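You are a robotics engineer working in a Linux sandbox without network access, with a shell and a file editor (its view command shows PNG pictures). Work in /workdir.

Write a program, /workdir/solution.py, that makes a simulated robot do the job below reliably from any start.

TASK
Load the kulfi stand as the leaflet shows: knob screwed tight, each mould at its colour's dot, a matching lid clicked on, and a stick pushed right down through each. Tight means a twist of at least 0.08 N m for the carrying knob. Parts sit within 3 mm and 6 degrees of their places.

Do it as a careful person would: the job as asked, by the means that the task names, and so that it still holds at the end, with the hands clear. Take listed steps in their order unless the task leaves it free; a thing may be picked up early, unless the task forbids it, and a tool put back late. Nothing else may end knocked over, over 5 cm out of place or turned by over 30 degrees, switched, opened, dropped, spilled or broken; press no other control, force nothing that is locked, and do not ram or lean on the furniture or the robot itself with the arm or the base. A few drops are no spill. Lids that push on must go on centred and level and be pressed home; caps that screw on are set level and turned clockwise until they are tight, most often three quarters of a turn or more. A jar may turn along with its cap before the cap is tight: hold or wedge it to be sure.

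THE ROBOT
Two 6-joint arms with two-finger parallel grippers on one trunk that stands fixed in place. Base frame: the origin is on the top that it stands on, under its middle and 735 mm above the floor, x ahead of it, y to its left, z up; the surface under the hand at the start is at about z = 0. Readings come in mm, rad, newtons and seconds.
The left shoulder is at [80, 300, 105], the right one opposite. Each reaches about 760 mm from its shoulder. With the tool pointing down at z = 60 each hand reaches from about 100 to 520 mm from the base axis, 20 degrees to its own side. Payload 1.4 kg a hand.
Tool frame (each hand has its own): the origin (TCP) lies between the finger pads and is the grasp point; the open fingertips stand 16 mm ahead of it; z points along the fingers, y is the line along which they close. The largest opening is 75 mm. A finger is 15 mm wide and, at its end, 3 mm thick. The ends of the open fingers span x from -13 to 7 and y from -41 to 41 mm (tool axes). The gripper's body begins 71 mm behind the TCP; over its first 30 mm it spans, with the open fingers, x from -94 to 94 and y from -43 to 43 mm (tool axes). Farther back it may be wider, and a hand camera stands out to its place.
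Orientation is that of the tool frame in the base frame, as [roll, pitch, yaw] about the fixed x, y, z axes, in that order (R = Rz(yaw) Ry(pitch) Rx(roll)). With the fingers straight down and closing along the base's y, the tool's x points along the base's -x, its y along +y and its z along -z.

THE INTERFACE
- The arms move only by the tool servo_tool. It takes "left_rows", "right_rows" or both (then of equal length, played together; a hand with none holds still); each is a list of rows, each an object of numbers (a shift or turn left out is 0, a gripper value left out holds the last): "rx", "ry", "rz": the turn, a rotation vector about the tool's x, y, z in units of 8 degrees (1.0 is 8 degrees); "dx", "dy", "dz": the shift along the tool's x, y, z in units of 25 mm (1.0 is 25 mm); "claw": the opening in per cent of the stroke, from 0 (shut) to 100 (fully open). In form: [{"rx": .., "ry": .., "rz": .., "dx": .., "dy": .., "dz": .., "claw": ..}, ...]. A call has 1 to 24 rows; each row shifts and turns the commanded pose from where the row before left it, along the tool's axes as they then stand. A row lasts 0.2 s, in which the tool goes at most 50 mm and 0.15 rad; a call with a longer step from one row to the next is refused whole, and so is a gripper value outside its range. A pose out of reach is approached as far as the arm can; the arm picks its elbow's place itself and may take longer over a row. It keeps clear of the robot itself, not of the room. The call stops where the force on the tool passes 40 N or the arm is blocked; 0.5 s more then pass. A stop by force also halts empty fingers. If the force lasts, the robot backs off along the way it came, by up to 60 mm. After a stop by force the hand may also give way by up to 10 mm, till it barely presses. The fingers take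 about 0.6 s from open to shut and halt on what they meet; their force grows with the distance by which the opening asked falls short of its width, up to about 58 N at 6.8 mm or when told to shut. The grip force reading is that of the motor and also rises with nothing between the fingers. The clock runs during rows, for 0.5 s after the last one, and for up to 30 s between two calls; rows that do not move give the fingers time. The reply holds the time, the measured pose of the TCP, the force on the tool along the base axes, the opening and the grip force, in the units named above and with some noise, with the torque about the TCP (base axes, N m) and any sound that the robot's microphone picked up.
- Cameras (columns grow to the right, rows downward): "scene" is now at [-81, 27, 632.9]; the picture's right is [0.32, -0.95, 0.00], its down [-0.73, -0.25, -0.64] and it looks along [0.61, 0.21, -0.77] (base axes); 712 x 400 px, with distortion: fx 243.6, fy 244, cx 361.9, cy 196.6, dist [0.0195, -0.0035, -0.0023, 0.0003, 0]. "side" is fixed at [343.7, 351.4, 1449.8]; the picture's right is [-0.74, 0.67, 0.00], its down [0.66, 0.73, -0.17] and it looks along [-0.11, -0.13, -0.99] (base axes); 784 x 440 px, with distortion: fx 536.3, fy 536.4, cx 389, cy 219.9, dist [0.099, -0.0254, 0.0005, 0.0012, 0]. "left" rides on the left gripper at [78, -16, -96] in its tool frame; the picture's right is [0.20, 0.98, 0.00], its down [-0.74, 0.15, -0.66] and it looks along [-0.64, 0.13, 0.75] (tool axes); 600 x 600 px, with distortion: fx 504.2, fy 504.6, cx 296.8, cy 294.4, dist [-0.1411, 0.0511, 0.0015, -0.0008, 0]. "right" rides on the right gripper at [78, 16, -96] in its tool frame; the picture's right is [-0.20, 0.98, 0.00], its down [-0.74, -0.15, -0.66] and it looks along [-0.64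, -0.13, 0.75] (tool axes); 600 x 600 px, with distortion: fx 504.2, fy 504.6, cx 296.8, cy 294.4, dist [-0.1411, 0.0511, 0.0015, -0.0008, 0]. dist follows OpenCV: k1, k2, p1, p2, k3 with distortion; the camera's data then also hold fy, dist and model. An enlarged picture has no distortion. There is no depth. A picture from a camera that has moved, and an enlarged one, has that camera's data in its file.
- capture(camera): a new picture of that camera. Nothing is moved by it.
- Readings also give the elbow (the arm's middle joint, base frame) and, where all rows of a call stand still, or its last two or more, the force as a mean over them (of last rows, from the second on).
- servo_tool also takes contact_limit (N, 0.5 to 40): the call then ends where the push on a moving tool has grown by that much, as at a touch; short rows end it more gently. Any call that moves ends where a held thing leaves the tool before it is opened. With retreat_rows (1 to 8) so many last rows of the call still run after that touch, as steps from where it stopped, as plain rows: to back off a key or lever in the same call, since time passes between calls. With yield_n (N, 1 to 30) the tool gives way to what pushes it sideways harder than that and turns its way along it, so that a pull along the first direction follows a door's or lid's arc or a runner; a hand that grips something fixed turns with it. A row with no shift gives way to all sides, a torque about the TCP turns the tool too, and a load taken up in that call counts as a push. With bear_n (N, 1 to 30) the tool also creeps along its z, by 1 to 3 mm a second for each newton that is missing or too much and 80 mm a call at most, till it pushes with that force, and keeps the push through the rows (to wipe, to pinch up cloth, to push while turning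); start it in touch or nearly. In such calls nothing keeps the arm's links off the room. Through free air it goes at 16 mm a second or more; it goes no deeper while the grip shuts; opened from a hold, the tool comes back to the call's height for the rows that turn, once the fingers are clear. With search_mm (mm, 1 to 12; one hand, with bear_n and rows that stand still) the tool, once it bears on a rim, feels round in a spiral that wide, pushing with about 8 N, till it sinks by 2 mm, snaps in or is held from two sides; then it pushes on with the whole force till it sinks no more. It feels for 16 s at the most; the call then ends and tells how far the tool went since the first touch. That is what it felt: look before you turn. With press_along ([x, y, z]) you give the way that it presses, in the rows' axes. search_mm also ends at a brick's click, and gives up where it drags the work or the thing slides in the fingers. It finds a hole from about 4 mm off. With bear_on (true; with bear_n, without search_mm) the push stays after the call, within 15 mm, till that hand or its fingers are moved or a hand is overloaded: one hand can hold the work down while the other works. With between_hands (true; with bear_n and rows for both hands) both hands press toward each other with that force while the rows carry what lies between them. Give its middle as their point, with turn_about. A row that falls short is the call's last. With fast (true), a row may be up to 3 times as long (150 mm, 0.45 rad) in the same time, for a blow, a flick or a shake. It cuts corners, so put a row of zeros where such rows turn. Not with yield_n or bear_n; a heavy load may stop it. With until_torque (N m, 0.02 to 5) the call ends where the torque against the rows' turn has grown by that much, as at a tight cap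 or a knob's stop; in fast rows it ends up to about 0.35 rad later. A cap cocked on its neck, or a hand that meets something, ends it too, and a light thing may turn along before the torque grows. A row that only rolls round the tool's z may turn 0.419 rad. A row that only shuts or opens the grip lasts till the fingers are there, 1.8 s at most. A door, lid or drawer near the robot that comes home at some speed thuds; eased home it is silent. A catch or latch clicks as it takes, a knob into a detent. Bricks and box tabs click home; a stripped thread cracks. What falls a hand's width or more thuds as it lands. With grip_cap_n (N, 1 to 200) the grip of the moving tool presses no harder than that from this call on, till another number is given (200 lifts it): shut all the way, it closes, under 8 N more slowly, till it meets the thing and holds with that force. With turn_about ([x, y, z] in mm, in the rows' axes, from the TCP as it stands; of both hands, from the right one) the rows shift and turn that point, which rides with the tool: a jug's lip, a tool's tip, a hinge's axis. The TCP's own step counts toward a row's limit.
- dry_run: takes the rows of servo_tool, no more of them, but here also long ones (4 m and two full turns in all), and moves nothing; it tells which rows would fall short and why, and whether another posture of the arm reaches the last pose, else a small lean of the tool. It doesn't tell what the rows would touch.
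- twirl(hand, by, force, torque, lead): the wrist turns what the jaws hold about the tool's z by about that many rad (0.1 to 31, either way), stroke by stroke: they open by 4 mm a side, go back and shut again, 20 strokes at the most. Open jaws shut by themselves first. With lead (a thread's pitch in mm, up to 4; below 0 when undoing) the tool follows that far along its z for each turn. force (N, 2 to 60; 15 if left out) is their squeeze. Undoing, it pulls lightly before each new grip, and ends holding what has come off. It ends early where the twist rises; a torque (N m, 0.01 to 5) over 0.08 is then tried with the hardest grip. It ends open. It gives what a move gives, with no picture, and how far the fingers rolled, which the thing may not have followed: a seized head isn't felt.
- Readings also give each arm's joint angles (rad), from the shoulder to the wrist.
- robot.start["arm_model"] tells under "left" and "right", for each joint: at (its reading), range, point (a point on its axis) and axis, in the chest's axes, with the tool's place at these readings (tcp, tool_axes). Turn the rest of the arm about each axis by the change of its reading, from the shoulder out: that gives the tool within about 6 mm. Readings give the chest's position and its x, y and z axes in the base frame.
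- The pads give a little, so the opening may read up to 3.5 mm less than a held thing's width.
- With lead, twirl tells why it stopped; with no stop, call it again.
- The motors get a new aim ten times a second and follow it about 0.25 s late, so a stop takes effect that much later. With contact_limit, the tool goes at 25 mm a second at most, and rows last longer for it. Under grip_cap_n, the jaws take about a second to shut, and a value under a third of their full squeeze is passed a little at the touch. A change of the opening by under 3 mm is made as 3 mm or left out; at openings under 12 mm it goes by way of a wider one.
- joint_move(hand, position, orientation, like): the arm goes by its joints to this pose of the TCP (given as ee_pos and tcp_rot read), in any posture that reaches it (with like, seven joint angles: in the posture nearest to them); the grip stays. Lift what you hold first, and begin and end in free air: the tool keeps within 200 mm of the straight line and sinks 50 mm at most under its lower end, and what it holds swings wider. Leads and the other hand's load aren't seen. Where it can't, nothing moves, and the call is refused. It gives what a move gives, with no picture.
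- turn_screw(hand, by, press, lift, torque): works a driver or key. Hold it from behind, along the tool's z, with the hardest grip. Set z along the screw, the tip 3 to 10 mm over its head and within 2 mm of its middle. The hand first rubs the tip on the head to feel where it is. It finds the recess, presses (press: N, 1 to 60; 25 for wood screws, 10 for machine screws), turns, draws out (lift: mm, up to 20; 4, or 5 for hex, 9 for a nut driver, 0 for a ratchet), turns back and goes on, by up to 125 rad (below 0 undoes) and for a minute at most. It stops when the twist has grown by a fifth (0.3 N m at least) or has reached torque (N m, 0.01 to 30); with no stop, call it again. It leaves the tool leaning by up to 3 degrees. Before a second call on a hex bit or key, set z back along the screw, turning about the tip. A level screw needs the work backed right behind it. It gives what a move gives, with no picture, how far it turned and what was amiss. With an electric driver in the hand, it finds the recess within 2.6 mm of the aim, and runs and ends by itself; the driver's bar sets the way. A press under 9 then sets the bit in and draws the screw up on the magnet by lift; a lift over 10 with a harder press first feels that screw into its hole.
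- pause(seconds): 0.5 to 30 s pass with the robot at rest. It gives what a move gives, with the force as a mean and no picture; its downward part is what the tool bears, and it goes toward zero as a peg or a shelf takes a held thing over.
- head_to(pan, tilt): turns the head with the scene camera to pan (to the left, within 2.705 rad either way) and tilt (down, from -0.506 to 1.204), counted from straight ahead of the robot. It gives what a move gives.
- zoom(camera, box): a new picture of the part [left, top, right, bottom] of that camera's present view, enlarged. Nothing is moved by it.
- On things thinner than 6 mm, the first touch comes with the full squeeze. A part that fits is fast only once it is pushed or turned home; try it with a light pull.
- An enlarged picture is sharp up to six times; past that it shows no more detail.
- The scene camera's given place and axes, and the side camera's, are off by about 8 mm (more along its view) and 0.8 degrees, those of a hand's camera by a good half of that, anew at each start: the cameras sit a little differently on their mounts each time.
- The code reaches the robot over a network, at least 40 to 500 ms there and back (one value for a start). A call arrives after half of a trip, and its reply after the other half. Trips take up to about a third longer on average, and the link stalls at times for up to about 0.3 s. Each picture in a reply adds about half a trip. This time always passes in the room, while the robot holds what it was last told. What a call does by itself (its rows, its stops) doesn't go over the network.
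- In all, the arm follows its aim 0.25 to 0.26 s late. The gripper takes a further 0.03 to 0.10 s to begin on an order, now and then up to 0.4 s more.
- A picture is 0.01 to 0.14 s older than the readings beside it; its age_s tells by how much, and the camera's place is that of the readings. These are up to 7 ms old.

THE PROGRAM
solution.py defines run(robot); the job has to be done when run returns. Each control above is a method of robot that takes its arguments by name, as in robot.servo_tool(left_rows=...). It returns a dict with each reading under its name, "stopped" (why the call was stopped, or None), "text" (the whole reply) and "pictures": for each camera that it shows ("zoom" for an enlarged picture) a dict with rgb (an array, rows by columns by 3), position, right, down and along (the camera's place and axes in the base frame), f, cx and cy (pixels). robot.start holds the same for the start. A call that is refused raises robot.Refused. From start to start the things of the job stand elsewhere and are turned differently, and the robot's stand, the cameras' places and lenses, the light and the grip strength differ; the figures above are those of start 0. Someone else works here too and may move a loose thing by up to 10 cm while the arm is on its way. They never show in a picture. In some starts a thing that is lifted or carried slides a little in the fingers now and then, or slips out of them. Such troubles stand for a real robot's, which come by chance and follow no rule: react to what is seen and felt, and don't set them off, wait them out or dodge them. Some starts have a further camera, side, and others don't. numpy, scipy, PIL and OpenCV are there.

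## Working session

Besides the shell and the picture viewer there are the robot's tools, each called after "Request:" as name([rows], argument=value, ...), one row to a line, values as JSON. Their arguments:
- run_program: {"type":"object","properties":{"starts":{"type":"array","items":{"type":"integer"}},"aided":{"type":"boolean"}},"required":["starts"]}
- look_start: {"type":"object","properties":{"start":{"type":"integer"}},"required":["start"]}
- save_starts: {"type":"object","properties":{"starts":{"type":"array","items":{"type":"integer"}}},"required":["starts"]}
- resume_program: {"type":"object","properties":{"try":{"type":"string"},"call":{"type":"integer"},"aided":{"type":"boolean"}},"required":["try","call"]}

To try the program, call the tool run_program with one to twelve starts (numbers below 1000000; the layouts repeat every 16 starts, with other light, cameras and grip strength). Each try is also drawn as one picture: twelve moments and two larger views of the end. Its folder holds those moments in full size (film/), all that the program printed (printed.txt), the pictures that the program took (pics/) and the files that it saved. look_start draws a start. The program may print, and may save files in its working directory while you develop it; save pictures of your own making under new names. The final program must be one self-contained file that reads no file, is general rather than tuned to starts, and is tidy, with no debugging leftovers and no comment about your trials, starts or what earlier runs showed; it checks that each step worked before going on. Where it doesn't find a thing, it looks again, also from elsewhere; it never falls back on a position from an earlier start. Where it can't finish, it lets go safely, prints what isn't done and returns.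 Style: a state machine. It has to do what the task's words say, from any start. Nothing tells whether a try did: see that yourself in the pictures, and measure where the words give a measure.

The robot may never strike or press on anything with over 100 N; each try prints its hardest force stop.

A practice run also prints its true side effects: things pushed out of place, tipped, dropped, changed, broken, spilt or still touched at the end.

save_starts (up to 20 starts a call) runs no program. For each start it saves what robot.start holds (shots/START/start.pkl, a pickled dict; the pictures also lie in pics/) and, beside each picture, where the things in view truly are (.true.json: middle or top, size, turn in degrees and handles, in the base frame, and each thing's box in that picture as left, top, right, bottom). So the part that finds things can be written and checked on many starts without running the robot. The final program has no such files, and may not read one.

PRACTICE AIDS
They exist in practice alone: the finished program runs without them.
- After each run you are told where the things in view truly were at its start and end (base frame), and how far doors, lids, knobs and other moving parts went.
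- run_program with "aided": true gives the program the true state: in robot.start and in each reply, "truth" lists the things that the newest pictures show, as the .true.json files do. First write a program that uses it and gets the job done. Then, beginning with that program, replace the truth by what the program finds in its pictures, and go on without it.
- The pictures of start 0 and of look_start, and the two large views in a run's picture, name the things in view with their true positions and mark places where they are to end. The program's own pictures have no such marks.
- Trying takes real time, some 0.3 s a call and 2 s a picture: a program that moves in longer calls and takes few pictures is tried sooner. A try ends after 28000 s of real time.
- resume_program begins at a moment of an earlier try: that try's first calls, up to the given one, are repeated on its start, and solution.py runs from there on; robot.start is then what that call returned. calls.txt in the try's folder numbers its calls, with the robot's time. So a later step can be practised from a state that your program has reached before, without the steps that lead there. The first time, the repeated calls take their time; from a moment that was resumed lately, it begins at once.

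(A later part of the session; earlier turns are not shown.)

```bash
cd /workdir && wc -l src/*.py
```

```text
    88 src/a_head.py
    69 src/b_kin.py
   420 src/c_vis.py
   140 src/d_room.py
   343 src/e_arm.py
    83 src/f_cal.py
   355 src/g_look.py
   322 src/h_hand.py
   359 src/z_job.py
  2179 total
```

```bash
cd /workdir && cat src/a_head.py src/b_kin.py src/c_vis.py
```

```text
"""Load the kulfi stand: knob, moulds, lids and sticks, in the leaflet's order.

Both arms are first calibrated against the stand with their hand cameras. The left hand
brings moulds and lids to a free spot of the table, and the right hand fits them.
Every part is measured by fitting its outline to a picture: before it is taken, while it
is held, and after it is let go. Lengths are in mm and angles in rad, in the base frame.
"""
from dataclasses import dataclass, replace
from itertools import product

import cv2
import numpy as np
from scipy.optimize import least_squares
from scipy.spatial.transform import Rotation

UP = np.array([0.0, 0.0, 1.0])
DEG = np.pi / 180
FLAVOURS = ["pink", "green", "orange"]
# Hue and its leeway in degrees, the least saturation and the least brightness.
TINTS = {"pink": (335, 34, 0.09, 0.1), "green": (108, 46, 0.08, 0.1), "orange": (29, 21, 0.22, 0.1),
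         "full pink": (338, 24, 0.38, 0.25), "full green": (106, 28, 0.36, 0.15), "full orange": (25, 14, 0.62, 0.33),
         "wood": (34, 18, 0.22, 0.2), "table": (210, 26, 0.1, 0.1)}

BOARD = 12.0            # top of the two boards
HOLDER = 42.0           # top of the mould rack and of the stick block
DECK = 63.0             # the stand's plate with the dots and rings
POST_TOP = 141.8        # end of the stand's threaded stud
KNOB_SEAT = 130.3       # shoulder that the knob is screwed down on
THREAD = 6.0            # how far the knob goes down while it is screwed on, at 1 mm a turn
MOULD_SEAT = 18.0       # foot of a mould in the stand
LID_SEAT = 80.0         # a lid's lower edge over the foot of its mould
STICK_SEAT = 25.5       # a stick's lower end over the foot of its mould
DOT_CIRCLE = 29.0
RING_CIRCLE = 66.0
POST = 6                # the knob's place, numbered after the six rings


class Trouble(Exception):
    """A step did not work; the job goes on after a fresh look."""


# ---------------------------------------------------------------- geometry

def unit(v):
    return v / np.linalg.norm(v, axis=-1, keepdims=True)


def turn(vector):
    return Rotation.from_rotvec(vector).as_matrix()


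def heading(angle):
    """Level unit vectors at these azimuths."""
    return np.stack([np.cos(angle), np.sin(angle), np.zeros_like(angle)], -1)


def lean(axis):
    """The angle between an axis and the vertical."""
    return float(np.arccos(np.clip(axis[2], -1, 1)))


def swing(a, b):
    """The shortest rotation that takes direction a to direction b."""
    normal = np.cross(a, b)
    size = np.linalg.norm(normal)
    if size < 1e-9:
        return np.eye(3) if a @ b > 0 else np.diag([1.0, -1.0, -1.0])
    return turn(normal / size * np.arctan2(size, a @ b))


def tool_frame(azimuth, tilt):
    """Tool axes with a level closing line and fingers that lean by tilt toward the azimuth."""
    azimuth, tilt = np.broadcast_arrays(np.asarray(azimuth, float), np.asarray(tilt, float))
    ahead, sin, cos = heading(azimuth), np.sin(tilt)[..., None], np.cos(tilt)[..., None]
    x, z = -ahead * cos - UP * sin, ahead * sin - UP * cos
    return np.stack([x, np.cross(z, x), z], -1)


def angle_between(a, b):
    """The angle of the rotation between two sets of axes."""
    return np.arccos(np.clip(((a * b).sum((-2, -1)) - 1) / 2, -1, 1))


def gap(a, b):
    """The level distance between two points."""
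    return float(np.hypot(a[0] - b[0], a[1] - b[1]))


# ---------------------------------------------------------------- kinematics

class Chain:
    """The six joints of an arm as turns about z, y, y, y, x and z from a square posture."""

    JOINTS = [0, 1, 3, 4, 5, 6]
    SQUARE = np.array([0, 0, 1, 1, 1, 0]) * np.pi / 2
    AXES = np.eye(3)[[2, 1, 1, 1, 0, 2]]
    TOOL = np.diag([-1.0, 1.0, -1.0])

    def __init__(self, model, chest):
        points = np.array(model["point"])[self.JOINTS] + chest
        axes = unit(np.array(model["axis"])[self.JOINTS])
        tcp = np.array(model["tcp"]) + chest
        for i, change in enumerate(self.SQUARE - np.array(model["at"])[self.JOINTS]):
            rotation = turn(axes[i] * change)
            tcp = rotation @ (tcp - points[i]) + points[i]
            points[i + 1:] = (points[i + 1:] - points[i]) @ rotation.T + points[i]
            axes[i + 1:] = axes[i + 1:] @ rotation.T
        self.signs = np.sign((axes * self.AXES).sum(1))
        limits = self.angles(np.array(model["range"]).T)
        self.low, self.high = limits.min(0), limits.max(0)
        self.base = points[0] * [1, 1, 0]
        wrist = np.array([points[5, 0], self.base[1], points[4, 2]])
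        self.hand = self.TOOL @ (tcp - wrist)
        # The joints in the arm's plane, as complex numbers: outward + 1j * upward.
        plane = [complex(p[0] - self.base[0], p[2]) for p in (*points[1:4], wrist)]
        self.shoulder, self.links = plane[0], np.diff(plane)

    def angles(self, readings):
        return (np.asarray(readings)[..., self.JOINTS] - self.SQUARE) * self.signs

    def forward(self, q):
        """The TCP and tool axes for one posture or an array of postures."""
        q = np.asarray(q)
        frame = np.eye(3)
        for axis, angle in zip((0, 1, 4, 5), (q[..., 0], q[..., 1:4].sum(-1), q[..., 4], q[..., 5])):
            frame = frame @ turn(angle[..., None] * self.AXES[axis])
        frame = frame @ self.TOOL
        return self.joints(q)[..., 3, :] + frame @ self.hand, frame

    def joints(self, q):
        """Shoulder, elbow, the wrist's two joints, and the far end of the wrist's motor."""
        links = np.r_[self.links, 55.0] * np.exp(-1j * np.cumsum(q[..., 1:4], -1)[..., [0, 1, 2, 2]])
        plane = self.shoulder + np.cumsum(np.concatenate([0 * links[..., :1], links], -1), -1)
        return self.base + heading(q[..., :1]) * plane.real[..., None] + UP * plane.imag[..., None]

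    def inverse(self, tcp, frame):
        """The elbow-up posture for each pose; NaN where the arm is too short."""
        wrist = tcp - frame @ self.hand - self.base
        yaw = np.arctan2(wrist[..., 1], wrist[..., 0])
        m = turn(-yaw[..., None] * UP) @ frame @ self.TOOL
        pitch = np.arctan2(m[..., 0, 2], m[..., 2, 2])
        reach = (np.hypot(wrist[..., 0], wrist[..., 1]) + 1j * wrist[..., 2]
                 - self.links[2] * np.exp(-1j * pitch) - self.shoulder)
        upper, fore = np.abs(self.links[:2])
        with np.errstate(invalid="ignore"):
            bend = np.arccos((np.abs(reach) ** 2 - upper ** 2 - fore ** 2) / (2 * upper * fore))
        elbow = bend + np.angle(self.links[1] / self.links[0])
        shoulder = np.angle((self.links[0] + self.links[1] * np.exp(-1j * elbow)) * reach.conj())
        return np.stack([yaw, shoulder, elbow, pitch - shoulder - elbow,
                         np.arcsin(np.clip(-m[..., 1, 2], -1, 1)),
                         np.arctan2(m[..., 1, 0], m[..., 1, 1])], -1)

    def slack(self, q):
        """How far each posture is from the nearest joint limit; negative beyond it."""
        return np.nan_to_num(np.minimum(q - self.low, self.high - q), nan=-9).min(-1)


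# ---------------------------------------------------------------- pictures

def camera_pose(picture):
    axes = np.column_stack([picture["right"], picture["down"], picture["along"]])
    return np.array(picture["position"], float), Rotation.from_matrix(axes).as_matrix()


def sample(image, pixels):
    """The image's values at an array of sub-pixel places; zero outside."""
    flat = np.clip(pixels, -9, 9999).reshape(-1, 2).astype(np.float32)
    grid = np.pad(flat, ((0, -len(flat) % 256 or 256), (0, 0))).reshape(-1, 256, 2)
    values = cv2.remap(image, grid, None, cv2.INTER_LINEAR)
    return values.reshape(grid.size // 2, -1)[:len(flat)].reshape(pixels.shape[:-1] + image.shape[2:])


def edge_field(image, blur):
    """Edge strength over the grain, as a vector at twice the edge normal's angle."""
    image = cv2.GaussianBlur(image, (0, 0), blur)
    gx, gy = cv2.Scharr(image, -1, 1, 0) / 32, cv2.Scharr(image, -1, 0, 1) / 32
    field = np.dstack([(gx * gx - gy * gy).sum(2), (2 * gx * gy).sum(2)])
    size = np.sqrt(np.linalg.norm(field, axis=2, keepdims=True))
    return field / (size + 1e-3) / max(np.median(size), 0.35)


def doubled(normals):
    x, y = normals[..., 0], normals[..., 1]
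    return np.stack([x * x - y * y, 2 * x * y], -1)


FINGER_Z = [-70, -50, -37, -20, 0, 16]
FINGER_BACK, FINGER_FRONT = [-94, -64, -49, -35, -18.5, -5], [12, 11, 10, 8, 6.5, 6]
FINGER_THICK = [35, 33, 23, 10, 5, 3]


def behind_fingers(points, eye, opening):
    """Which points the fingers hide from eye, all in the tool frame."""
    z = np.arange(-70.0, 18, 3)
    share = (z - eye[2]) / np.maximum(points[..., 2:] - eye[2], 1e-6)
    x = eye[0] + share * (points[..., :1] - eye[0])
    y = np.abs(eye[1] + share * (points[..., 1:2] - eye[1])) - opening / 2
    inside = ((x > np.interp(z, FINGER_Z, FINGER_BACK) - 2) & (x < np.interp(z, FINGER_Z, FINGER_FRONT) + 2)
              & ((y > 0) | (z < -69)) & (y < np.interp(z, FINGER_Z, FINGER_THICK) + 2))
    return (inside & (share < 0.97)).any(-1)


class View:
    """An undistorted picture with its camera's pose, its edges and its colours."""

    def __init__(self, picture, eye, frame, hides=None):
        self.rgb = np.ascontiguousarray(picture["rgb"])
        self.focal, self.centre = picture["f"], np.array([picture["cx"], picture["cy"]])
        self.eye, self.frame, self.hides = eye, frame, hides
        self.tones = np.sqrt(self.rgb.astype(np.float32) * 255)
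        self.edges = edge_field(self.tones, 1.0)
        self.coarse = {}
        smooth = cv2.GaussianBlur(self.rgb, (0, 0), 1.0).astype(np.float32) / 255
        self.hue, self.saturation, self.value = cv2.split(cv2.cvtColor(smooth, cv2.COLOR_RGB2HSV))
        self.masks = {}

    def depth(self, points):
        return np.maximum((points - self.eye) @ self.frame[:, 2], 1.0)

    def project(self, points):
        across = (points - self.eye) @ self.frame[:, :2]
        return across / self.depth(points)[..., None] * self.focal + self.centre

    def covers(self, points, border=3):
        pixels = self.project(points)
        size = np.array(self.rgb.shape[1::-1])
        return ((pixels > border) & (pixels < size - 1 - border)).all(-1)

    def shows(self, points):
        """Which points are in the picture and not behind the fingers."""
        seen = self.covers(points)
        return seen if self.hides is None else seen & ~self.hides(points)

    def normals(self, points, tangents):
        along = self.project(points + 0.05 * tangents) - self.project(points)
        return unit(along[..., ::-1] * [1, -1] + 1e-12)

    def mask(self, colour):
        """How well each pixel has this colour, from 0 to 1."""
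        if colour not in self.masks:
            if colour == "black":
                mask = np.clip((0.42 - self.value) / 0.12, 0, 1) * (self.saturation * self.value < 0.09)
            elif colour.endswith("any"):
                mask = np.max([self.mask(colour.replace("any", name)) for name in FLAVOURS], 0)
            else:
                hue, width, palest, darkest = TINTS[colour]
                off = np.abs((self.hue - hue + 180) % 360 - 180)
                mask = (np.clip((width - off) / 6, 0, 1) * (self.value > darkest)
                        * np.clip((self.saturation - palest) / 0.12, 0, 1))
            self.masks[colour] = mask.astype(np.float32)
        return self.masks[colour]

    def paint(self, colour, points):
        return sample(self.mask(colour), self.project(points))

    def rough_edges(self, points, normals, grain):
        """Edge evidence from 0 to 1 for outlines that may be off by about grain mm."""
        level = max(0, int(round(2 * np.log2(grain * self.focal / self.depth(points).mean()))))
        shrink = 2 ** (-level / 2)
        if level not in self.coarse:
            small = cv2.resize(self.tones, None, fx=shrink, fy=shrink, interpolation=cv2.INTER_AREA)
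            field = edge_field(small, 0.8)
            self.coarse[level] = field / (np.linalg.norm(field, axis=2, keepdims=True) + 4)
        field = sample(self.coarse[level], (self.project(points) + 0.5) * shrink - 0.5)
        return (field * doubled(normals)).sum(-1)

    def nearest_edges(self, pixels, normals, reach):
        """For each outline point the offset along its normal to the likeliest edge, and a weight."""
        steps = np.arange(-np.ceil(reach.max()) - 2, np.ceil(reach.max()) + 3)
        field = sample(self.edges, pixels[:, None] + normals[:, None] * steps[:, None])
        strength = (field * doubled(normals)[:, None]).sum(-1)
        before, middle, after = strength[:, :-2], strength[:, 1:-1], strength[:, 2:]
        peak = (middle >= before) & (middle > after) & (middle > 1.5)
        offset = steps[1:-1] + 0.5 * (before - after) / np.minimum(before - 2 * middle + after, -1e-6)
        nearness = np.exp(-0.5 * (offset / reach[:, None]) ** 2) * (np.abs(offset) < 1.5 * reach[:, None])
        merit = np.where(peak, middle / (np.abs(middle) + 6) * nearness, 0)
        best = np.arange(len(pixels)), merit.argmax(1)
        found = merit[best] > 0
        return np.where(found, offset[best], 0), found * np.clip((middle[best] - 1) / 4, 0, 1)


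# ---------------------------------------------------------------- shapes

def circle(radius, height, count, centre=(0, 0, 0)):
    """Points and tangents of a level circle."""
    angles = np.arange(count) * 2 * np.pi / count
    return heading(angles) * radius + UP * height + centre, heading(angles + np.pi / 2)


class Turned:
    """A part that is round about its z axis, given by the corners of its half section.

    rims are the corners that show as edges, sides the slopes that show as silhouettes,
    and skin two circles that have the part's colour.
    """

    spins = (0.0,)

    def __init__(self, name, colour, section, rims, sides, skin):
        self.name, self.colour, self.sides = name, colour, sides
        self.radius, self.height = np.max(section, 0)
        self.middle, self.envelope = UP * self.height / 2, np.vstack(sides).T[::-1]
        rings = [circle(r, h, int(np.clip(4 * r, 16, 64))) for r, h in rims]
        points, tangents = (np.vstack(part) for part in zip(*rings))
        self.points = points * self.bulge(points)
        ahead = points + 0.01 * tangents
        self.tangents = unit(ahead * self.bulge(ahead) - self.points)
        self.skin = np.vstack([circle(r, h, 6)[0] for r, h in skin])
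        self.hull = np.vstack([circle(r, h, 4 + int(r / 2))[0] for (r0, h0), (r1, h1) in sides
                               for r, h in np.linspace((r0, h0), (r1, h1), 2 + int((h1 - h0) / 12))])
        solid = np.zeros((int(self.height * 10) + 21, int(self.radius * 10) + 11), np.uint8)
        corners = [(round(r * 10) if r else -9, round(h * 10) + 10) for r, h in section]
        cv2.fillPoly(solid, [np.array(corners, np.int32)], 1)
        self.solid = cv2.erode(solid, np.ones((5, 5), np.uint8))

    def bulge(self, points):
        """The factors by which the real surface lies out from the round one."""
        return 1.0

    def distance(self, x, y, z):
        """Roughly how far points in the part's frame are from it."""
        radius = np.interp(z, *self.envelope)
        return np.maximum(np.hypot(x, y) - radius - 0.5, np.abs(z - self.height / 2) - self.height / 2)

    def contains(self, points):
        points = points / self.bulge(points)
        row = np.clip(points[..., 2] * 10 + 10.5, 0, self.solid.shape[0] - 1).astype(int)
        column = np.minimum(np.hypot(points[..., 0], points[..., 1]) * 10 + 0.5, self.solid.shape[1] - 1)
        return self.solid[row, column.astype(int)] > 0

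    def outline(self, eye):
        """Points and tangents of the rims and silhouettes seen from eye, in the part's frame."""
        points, tangents = [self.points], [self.tangents]
        for (r0, h0), (r1, h1) in self.sides:
            cosine = (r0 + (r1 - r0) / (h1 - h0) * (eye[2] - h0)) / max(np.hypot(eye[0], eye[1]), 1e-6)
            count = max(4, int((h1 - h0) / 2))
            for sign in (-1, 1) if abs(cosine) < 1 else ():
                out = heading(np.arctan2(eye[1], eye[0]) + sign * np.arccos(cosine))
                start, run = out * r0 + UP * h0, out * (r1 - r0) + UP * (h1 - h0)
                line = start + np.outer((np.arange(count) + 0.5) / count, run)
                points.append(line * self.bulge(line))
                tangents.append(np.tile(unit(run), (count, 1)))
        points, tangents = np.vstack(points), np.vstack(tangents)
        rays = points[:, None] + unit(eye - points)[:, None] * np.geomspace(0.6, 110, 24)[:, None]
        seen = ~self.contains(rays).any(1)
        return points[seen], tangents[seen]


class Lobed(Turned):
    """The knob, whose head has eight lobes."""

    spins = (0.0, 15 * DEG, 30 * DEG)

    def bulge(self, points):
        wave = np.cos(8 * np.arctan2(points[..., 1:2], points[..., :1])) * (points[..., 2:] > 17.5)
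        return 1 + wave * [0.049, 0.049, 0]


class Lines:
    """A shape whose outline is the same from all sides."""

    name = "lines"  #dev
    spins = (0.0,)

    def __init__(self, lines, middle=(0, 0, 0)):
        self.points, self.tangents = (np.vstack(part) for part in zip(*lines))
        self.middle = np.array(middle, float)

    def outline(self, eye):
        return self.points, self.tangents


class Stand(Lines):
    """The stand's deck: six dots and six rings, about the point where the post leaves it."""

    COLOURS = FLAVOURS * 2
    radius, height = 94.0, POST_TOP - DECK

    def __init__(self):
        spokes = heading(np.arange(6) * np.pi / 3)
        self.dots, self.rings = spokes * DOT_CIRCLE, spokes * RING_CIRCLE
        circles = [circle(9.45, 0, 36, dot) for dot in self.dots]
        circles += [circle(r, -0.5, 30, ring) for ring in self.rings for r in (19.3, 25.5)]
        super().__init__(circles + [circle(41.8, 0, 36), circle(93.7, -45, 48), circle(1.8, self.height, 12)])

    def distance(self, x, y, z):
        """Roughly how far points in the stand's frame are from its base, cups, rings, deck and post."""
        out, angle = np.hypot(x, y), (np.arctan2(y, x) + np.pi / 6) % (np.pi / 3) - np.pi / 6
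        ring, level = np.hypot(out * np.cos(angle) - RING_CIRCLE, out * np.sin(angle)), np.abs(z + 3.5) - 2.5
        pieces = [(out - self.radius, z + 45), (np.abs(ring - 16) - 2, z + 36), (np.abs(ring - 22.4) - 3.2, level),
                  (out - 42, level), (out - 5, z - self.height)]
        return np.max(pieces, 1).min(0)


class Fingers(Lines):
    """The silhouettes of the wide open fingertips, in the tool frame."""

    EDGES = [((-4, 0, 16), (4.8, 0, 16)), ((-6.2, 0, 14.8), (-22, 0, -4.2)), ((6, 3, 13.5), (6, 6.6, -9)),
             ((6, 1.1, 15.7), (6, 2.3, 15.7))]

    def __init__(self):
        lines = [np.linspace(a, b, 14) + [0, 37.45, 0] for a, b in self.EDGES]
        lines += [line * [1, -1, 1] for line in lines]
        super().__init__([(line, unit(np.gradient(line, axis=0))) for line in lines])


LID = Turned(
    "lid", "any",
    [(4.15, 11), (22, 11), (22, 0), (24.5, 0), (24.5, 13), (9, 13), (9, 18), (6.6, 18), (4.15, 15.5)],
    rims=[(24.5, 0), (24.5, 13), (9, 13), (9, 18), (6.6, 18), (4.15, 15.5)],
    sides=[((24.5, 0), (24.5, 13))], skin=[(14, 12), (21, 7)])
MOULD = Turned(
    "mould", "any",
    [(0, 0), (12.2, 0), (20.8, 74.5), (20.8, 90), (19.6, 90), (19.6, 88), (7.2, 88), (4.4, 85.1),
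     (4.4, 10), (0, 10)],
    rims=[(12.2, 0), (20.8, 90), (19.6, 90), (19.5, 88), (7.2, 88), (4.4, 85.1)],
    sides=[((12.2, 0), (20.8, 74.5)), ((20.8, 74.5), (20.8, 90))], skin=[(16, 84), (12, 60)])
KNOB = Lobed(
    "knob", "black",
    [(0, 0), (8, 0), (8, 18), (14.35, 18), (14.35, 31), (11.45, 34), (0, 34)],
    rims=[(8, 0), (14.35, 18), (14.35, 31), (11.45, 34)],
    sides=[((8, 0), (8, 17)), ((14.35, 18), (14.35, 31))], skin=[(9, 25), (4, 10)])
STICK = Turned(
    "stick", "wood",
    [(0, 0), (2.2, 0), (3.5, 2.5), (3.5, 112.5), (2.2, 115), (0, 115)],
    rims=[(2.2, 0), (2.2, 115)],
    sides=[((3.5, 2.5), (3.5, 112.5))], skin=[(1, 92), (1, 110)])
STAND = Stand()
FINGERS = Fingers()


@dataclass
class Pose:
    """Where a shape is: its origin, its axes, and how much of its outline the picture bore out."""

    origin: np.ndarray
    frame: np.ndarray
    support: float = 0.0

    @property
    def axis(self):
        return self.frame[:, 2]

    def at(self, height):
        return self.origin + self.axis * height

    def raised(self, height):
        return Pose(self.origin + UP * height, self.frame)

    def world(self, points):
        return points @ self.frame.T + self.origin

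    def local(self, points):
        return (points - self.origin) @ self.frame


def carried(hold, tcp, frame):
    """The pose of a part that lies at hold in a tool with this pose."""
    return Pose(tcp + frame @ hold.origin, frame @ hold.frame, hold.support)


def aligned(pose, frame):
    """The same place and axis as pose, with the spin about the axis taken from frame."""
    return Pose(pose.origin, swing(frame[:, 2], pose.axis) @ frame, pose.support)


def flipped(shape, pose):
    """The same place with the shape's ends swapped."""
    return Pose(pose.at(shape.height), pose.frame * [1, -1, -1], pose.support)


def upright(origin):
    return Pose(np.array(origin, float), np.eye(3))


def visible_outline(view, shape, pose, hidden):
    points, tangents = shape.outline(pose.local(view.eye))
    points, tangents = pose.world(points), tangents @ pose.frame.T
    seen = view.shows(points)
    if hidden is not None:
        seen &= ~hidden(points, view.eye)
    return points[seen], tangents[seen]


def fit(views, shape, guess, spread, hidden=None, reaches=(2.5, 1.8, 1.2, 0.8, 0.5, 0.4), start=None):
    """Move a shape from the guess until its outline lies on the edges of the views.

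    spread tells how far the guess is trusted: level and upward in mm, the lean and perhaps the yaw in rad.
    hidden(points, eye) tells which points other things cover.
    """
    trust = np.diag(1 / np.array([*spread, 1.0])[[0, 0, 1, 2, 2, 3]] ** 2)
    pose = start or guess
    moved = np.r_[pose.world(shape.middle) - guess.world(shape.middle), np.cross(guess.axis, pose.axis)]
    for reach in reaches:
        pivot, columns = pose.world(shape.middle), []
        for view in views:
            points, tangents = visible_outline(view, shape, pose, hidden)
            if len(points) < 12:
                continue
            pixels, normals = view.project(points), view.normals(points, tangents)
            scale = view.focal / view.depth(points)
            offsets, weights = view.nearest_edges(pixels, normals, np.maximum(reach * scale, 1.2))
            inward = -(normals * (pixels - view.centre)).sum(1) / view.focal
            slopes = np.column_stack([normals, inward]) @ view.frame.T
            columns.append((np.hstack([slopes, np.cross(points - pivot, slopes)]),
                            offsets / scale, weights, np.maximum(0.3, 1 / scale)))
        if not columns:
            return Pose(guess.origin, guess.frame, 0.0)
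        slopes, offsets, weights, tolerance = (np.concatenate(part) for part in zip(*columns))
        step = np.zeros(6)
        for _ in range(4):
            misses = (offsets - slopes @ step) / np.maximum(reach / 2, tolerance / 2)
            weighted = slopes.T * (weights / (1 + misses ** 2) / (2 * tolerance) ** 2)
            step = np.linalg.solve(weighted @ slopes + trust, weighted @ offsets - trust @ moved)
        moved += step
        rotation = turn(step[3:])
        support = np.mean(weights * (np.abs(offsets - slopes @ step) < tolerance))
        pose = Pose(pivot + step[:3] + rotation @ (pose.origin - pivot), rotation @ pose.frame, support)
    return pose


def best_fit(view, shape, guess, spread, hidden=None, enough=0.85):
    """A fit that starts afresh from places near by while it may have caught neighbouring edges."""
    starts = [Pose(guess.origin, guess.frame @ turn(UP * spin)) for spin in shape.spins]
    best = max((fit([view], shape, start, spread, hidden) for start in starts), key=lambda p: p.support)
    outward = best.world(shape.middle) - view.eye
    for nudge in (view.frame[:, 1] * 1.4, outward * 0.04, view.frame[:, 0] * 1.4):
        for origin in (best.origin + nudge, best.origin - nudge):
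            if 0.25 < best.support < enough:
                other = fit([view], shape, guess, spread, hidden, (1.2, 0.8, 0.6, 0.4), Pose(origin, best.frame))
                best = max(best, other, key=lambda p: p.support)
    return best


def grid_around(centre, radius, step):
    line = np.arange(-np.ceil(radius / step), np.ceil(radius / step) + 1) * step
    x, y = (a.ravel() for a in np.meshgrid(line, line))
    return (np.column_stack([x, y, 0 * x]) + centre)[np.hypot(x, y) <= radius + step / 2]


def scan(view, mask, shape, frame, places, hidden):
    """A rough score from 0 to 1 for the shape with these axes and its origin at each place on the mask."""
    scores = np.zeros(len(places))
    skin = shape.skin @ frame.T
    likely = np.flatnonzero(sample(mask, view.project(places[:, None] + skin[::5])).max(1) > 0.3)
    likely = likely[sample(mask, view.project(places[likely, None] + skin)).mean(1) > 0.4]
    tiles = np.unique((places[likely, :2] - places[:, :2].min(0)) // 40, axis=0, return_inverse=True)[1]
    for tile in np.unique(tiles):
        members = likely[tiles.ravel() == tile]
        middle = Pose(places[members].mean(0), frame)
        points, tangents = visible_outline(view, shape, middle, hidden)
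        if len(points) < 30:
            continue
        shifted = points + (places[members] - middle.origin)[:, None]
        evidence = view.rough_edges(shifted, view.normals(points, tangents), 1.2)
        scores[members] = evidence.sum(1) / (len(points) + 20)
    return scores


def find_stand(view, centre, radius):
    """The stand's pose from its coloured dots, or None."""
    places = grid_around(np.array([centre[0], centre[1], DECK]), radius, 4.0)
    best, guess = 0.0, None
    for yaw in np.arange(0, np.pi, 8 * DEG):
        frame = turn(UP * yaw)
        score = np.zeros(len(places))
        for dot, colour in zip(STAND.dots @ frame.T, STAND.COLOURS):
            score += view.paint(colour, places[:, None] + dot + circle(5, 0, 3)[0]).mean(1)
            score -= view.paint(colour, places[:, None] + dot * [[0.3], [1.6]]).mean(1)
        if score.max() > best:
            best, guess = score.max(), Pose(places[score.argmax()], frame)
    if best < 2.2:
        return None
    pose = fit([view], STAND, guess, (30, 30, 8 * DEG, 8 * DEG), reaches=(5, 4, 3, 2.5, 2, 1.5, 1, 0.7, 0.5, 0.4))
    return pose if pose.support > 0.4 else None
```

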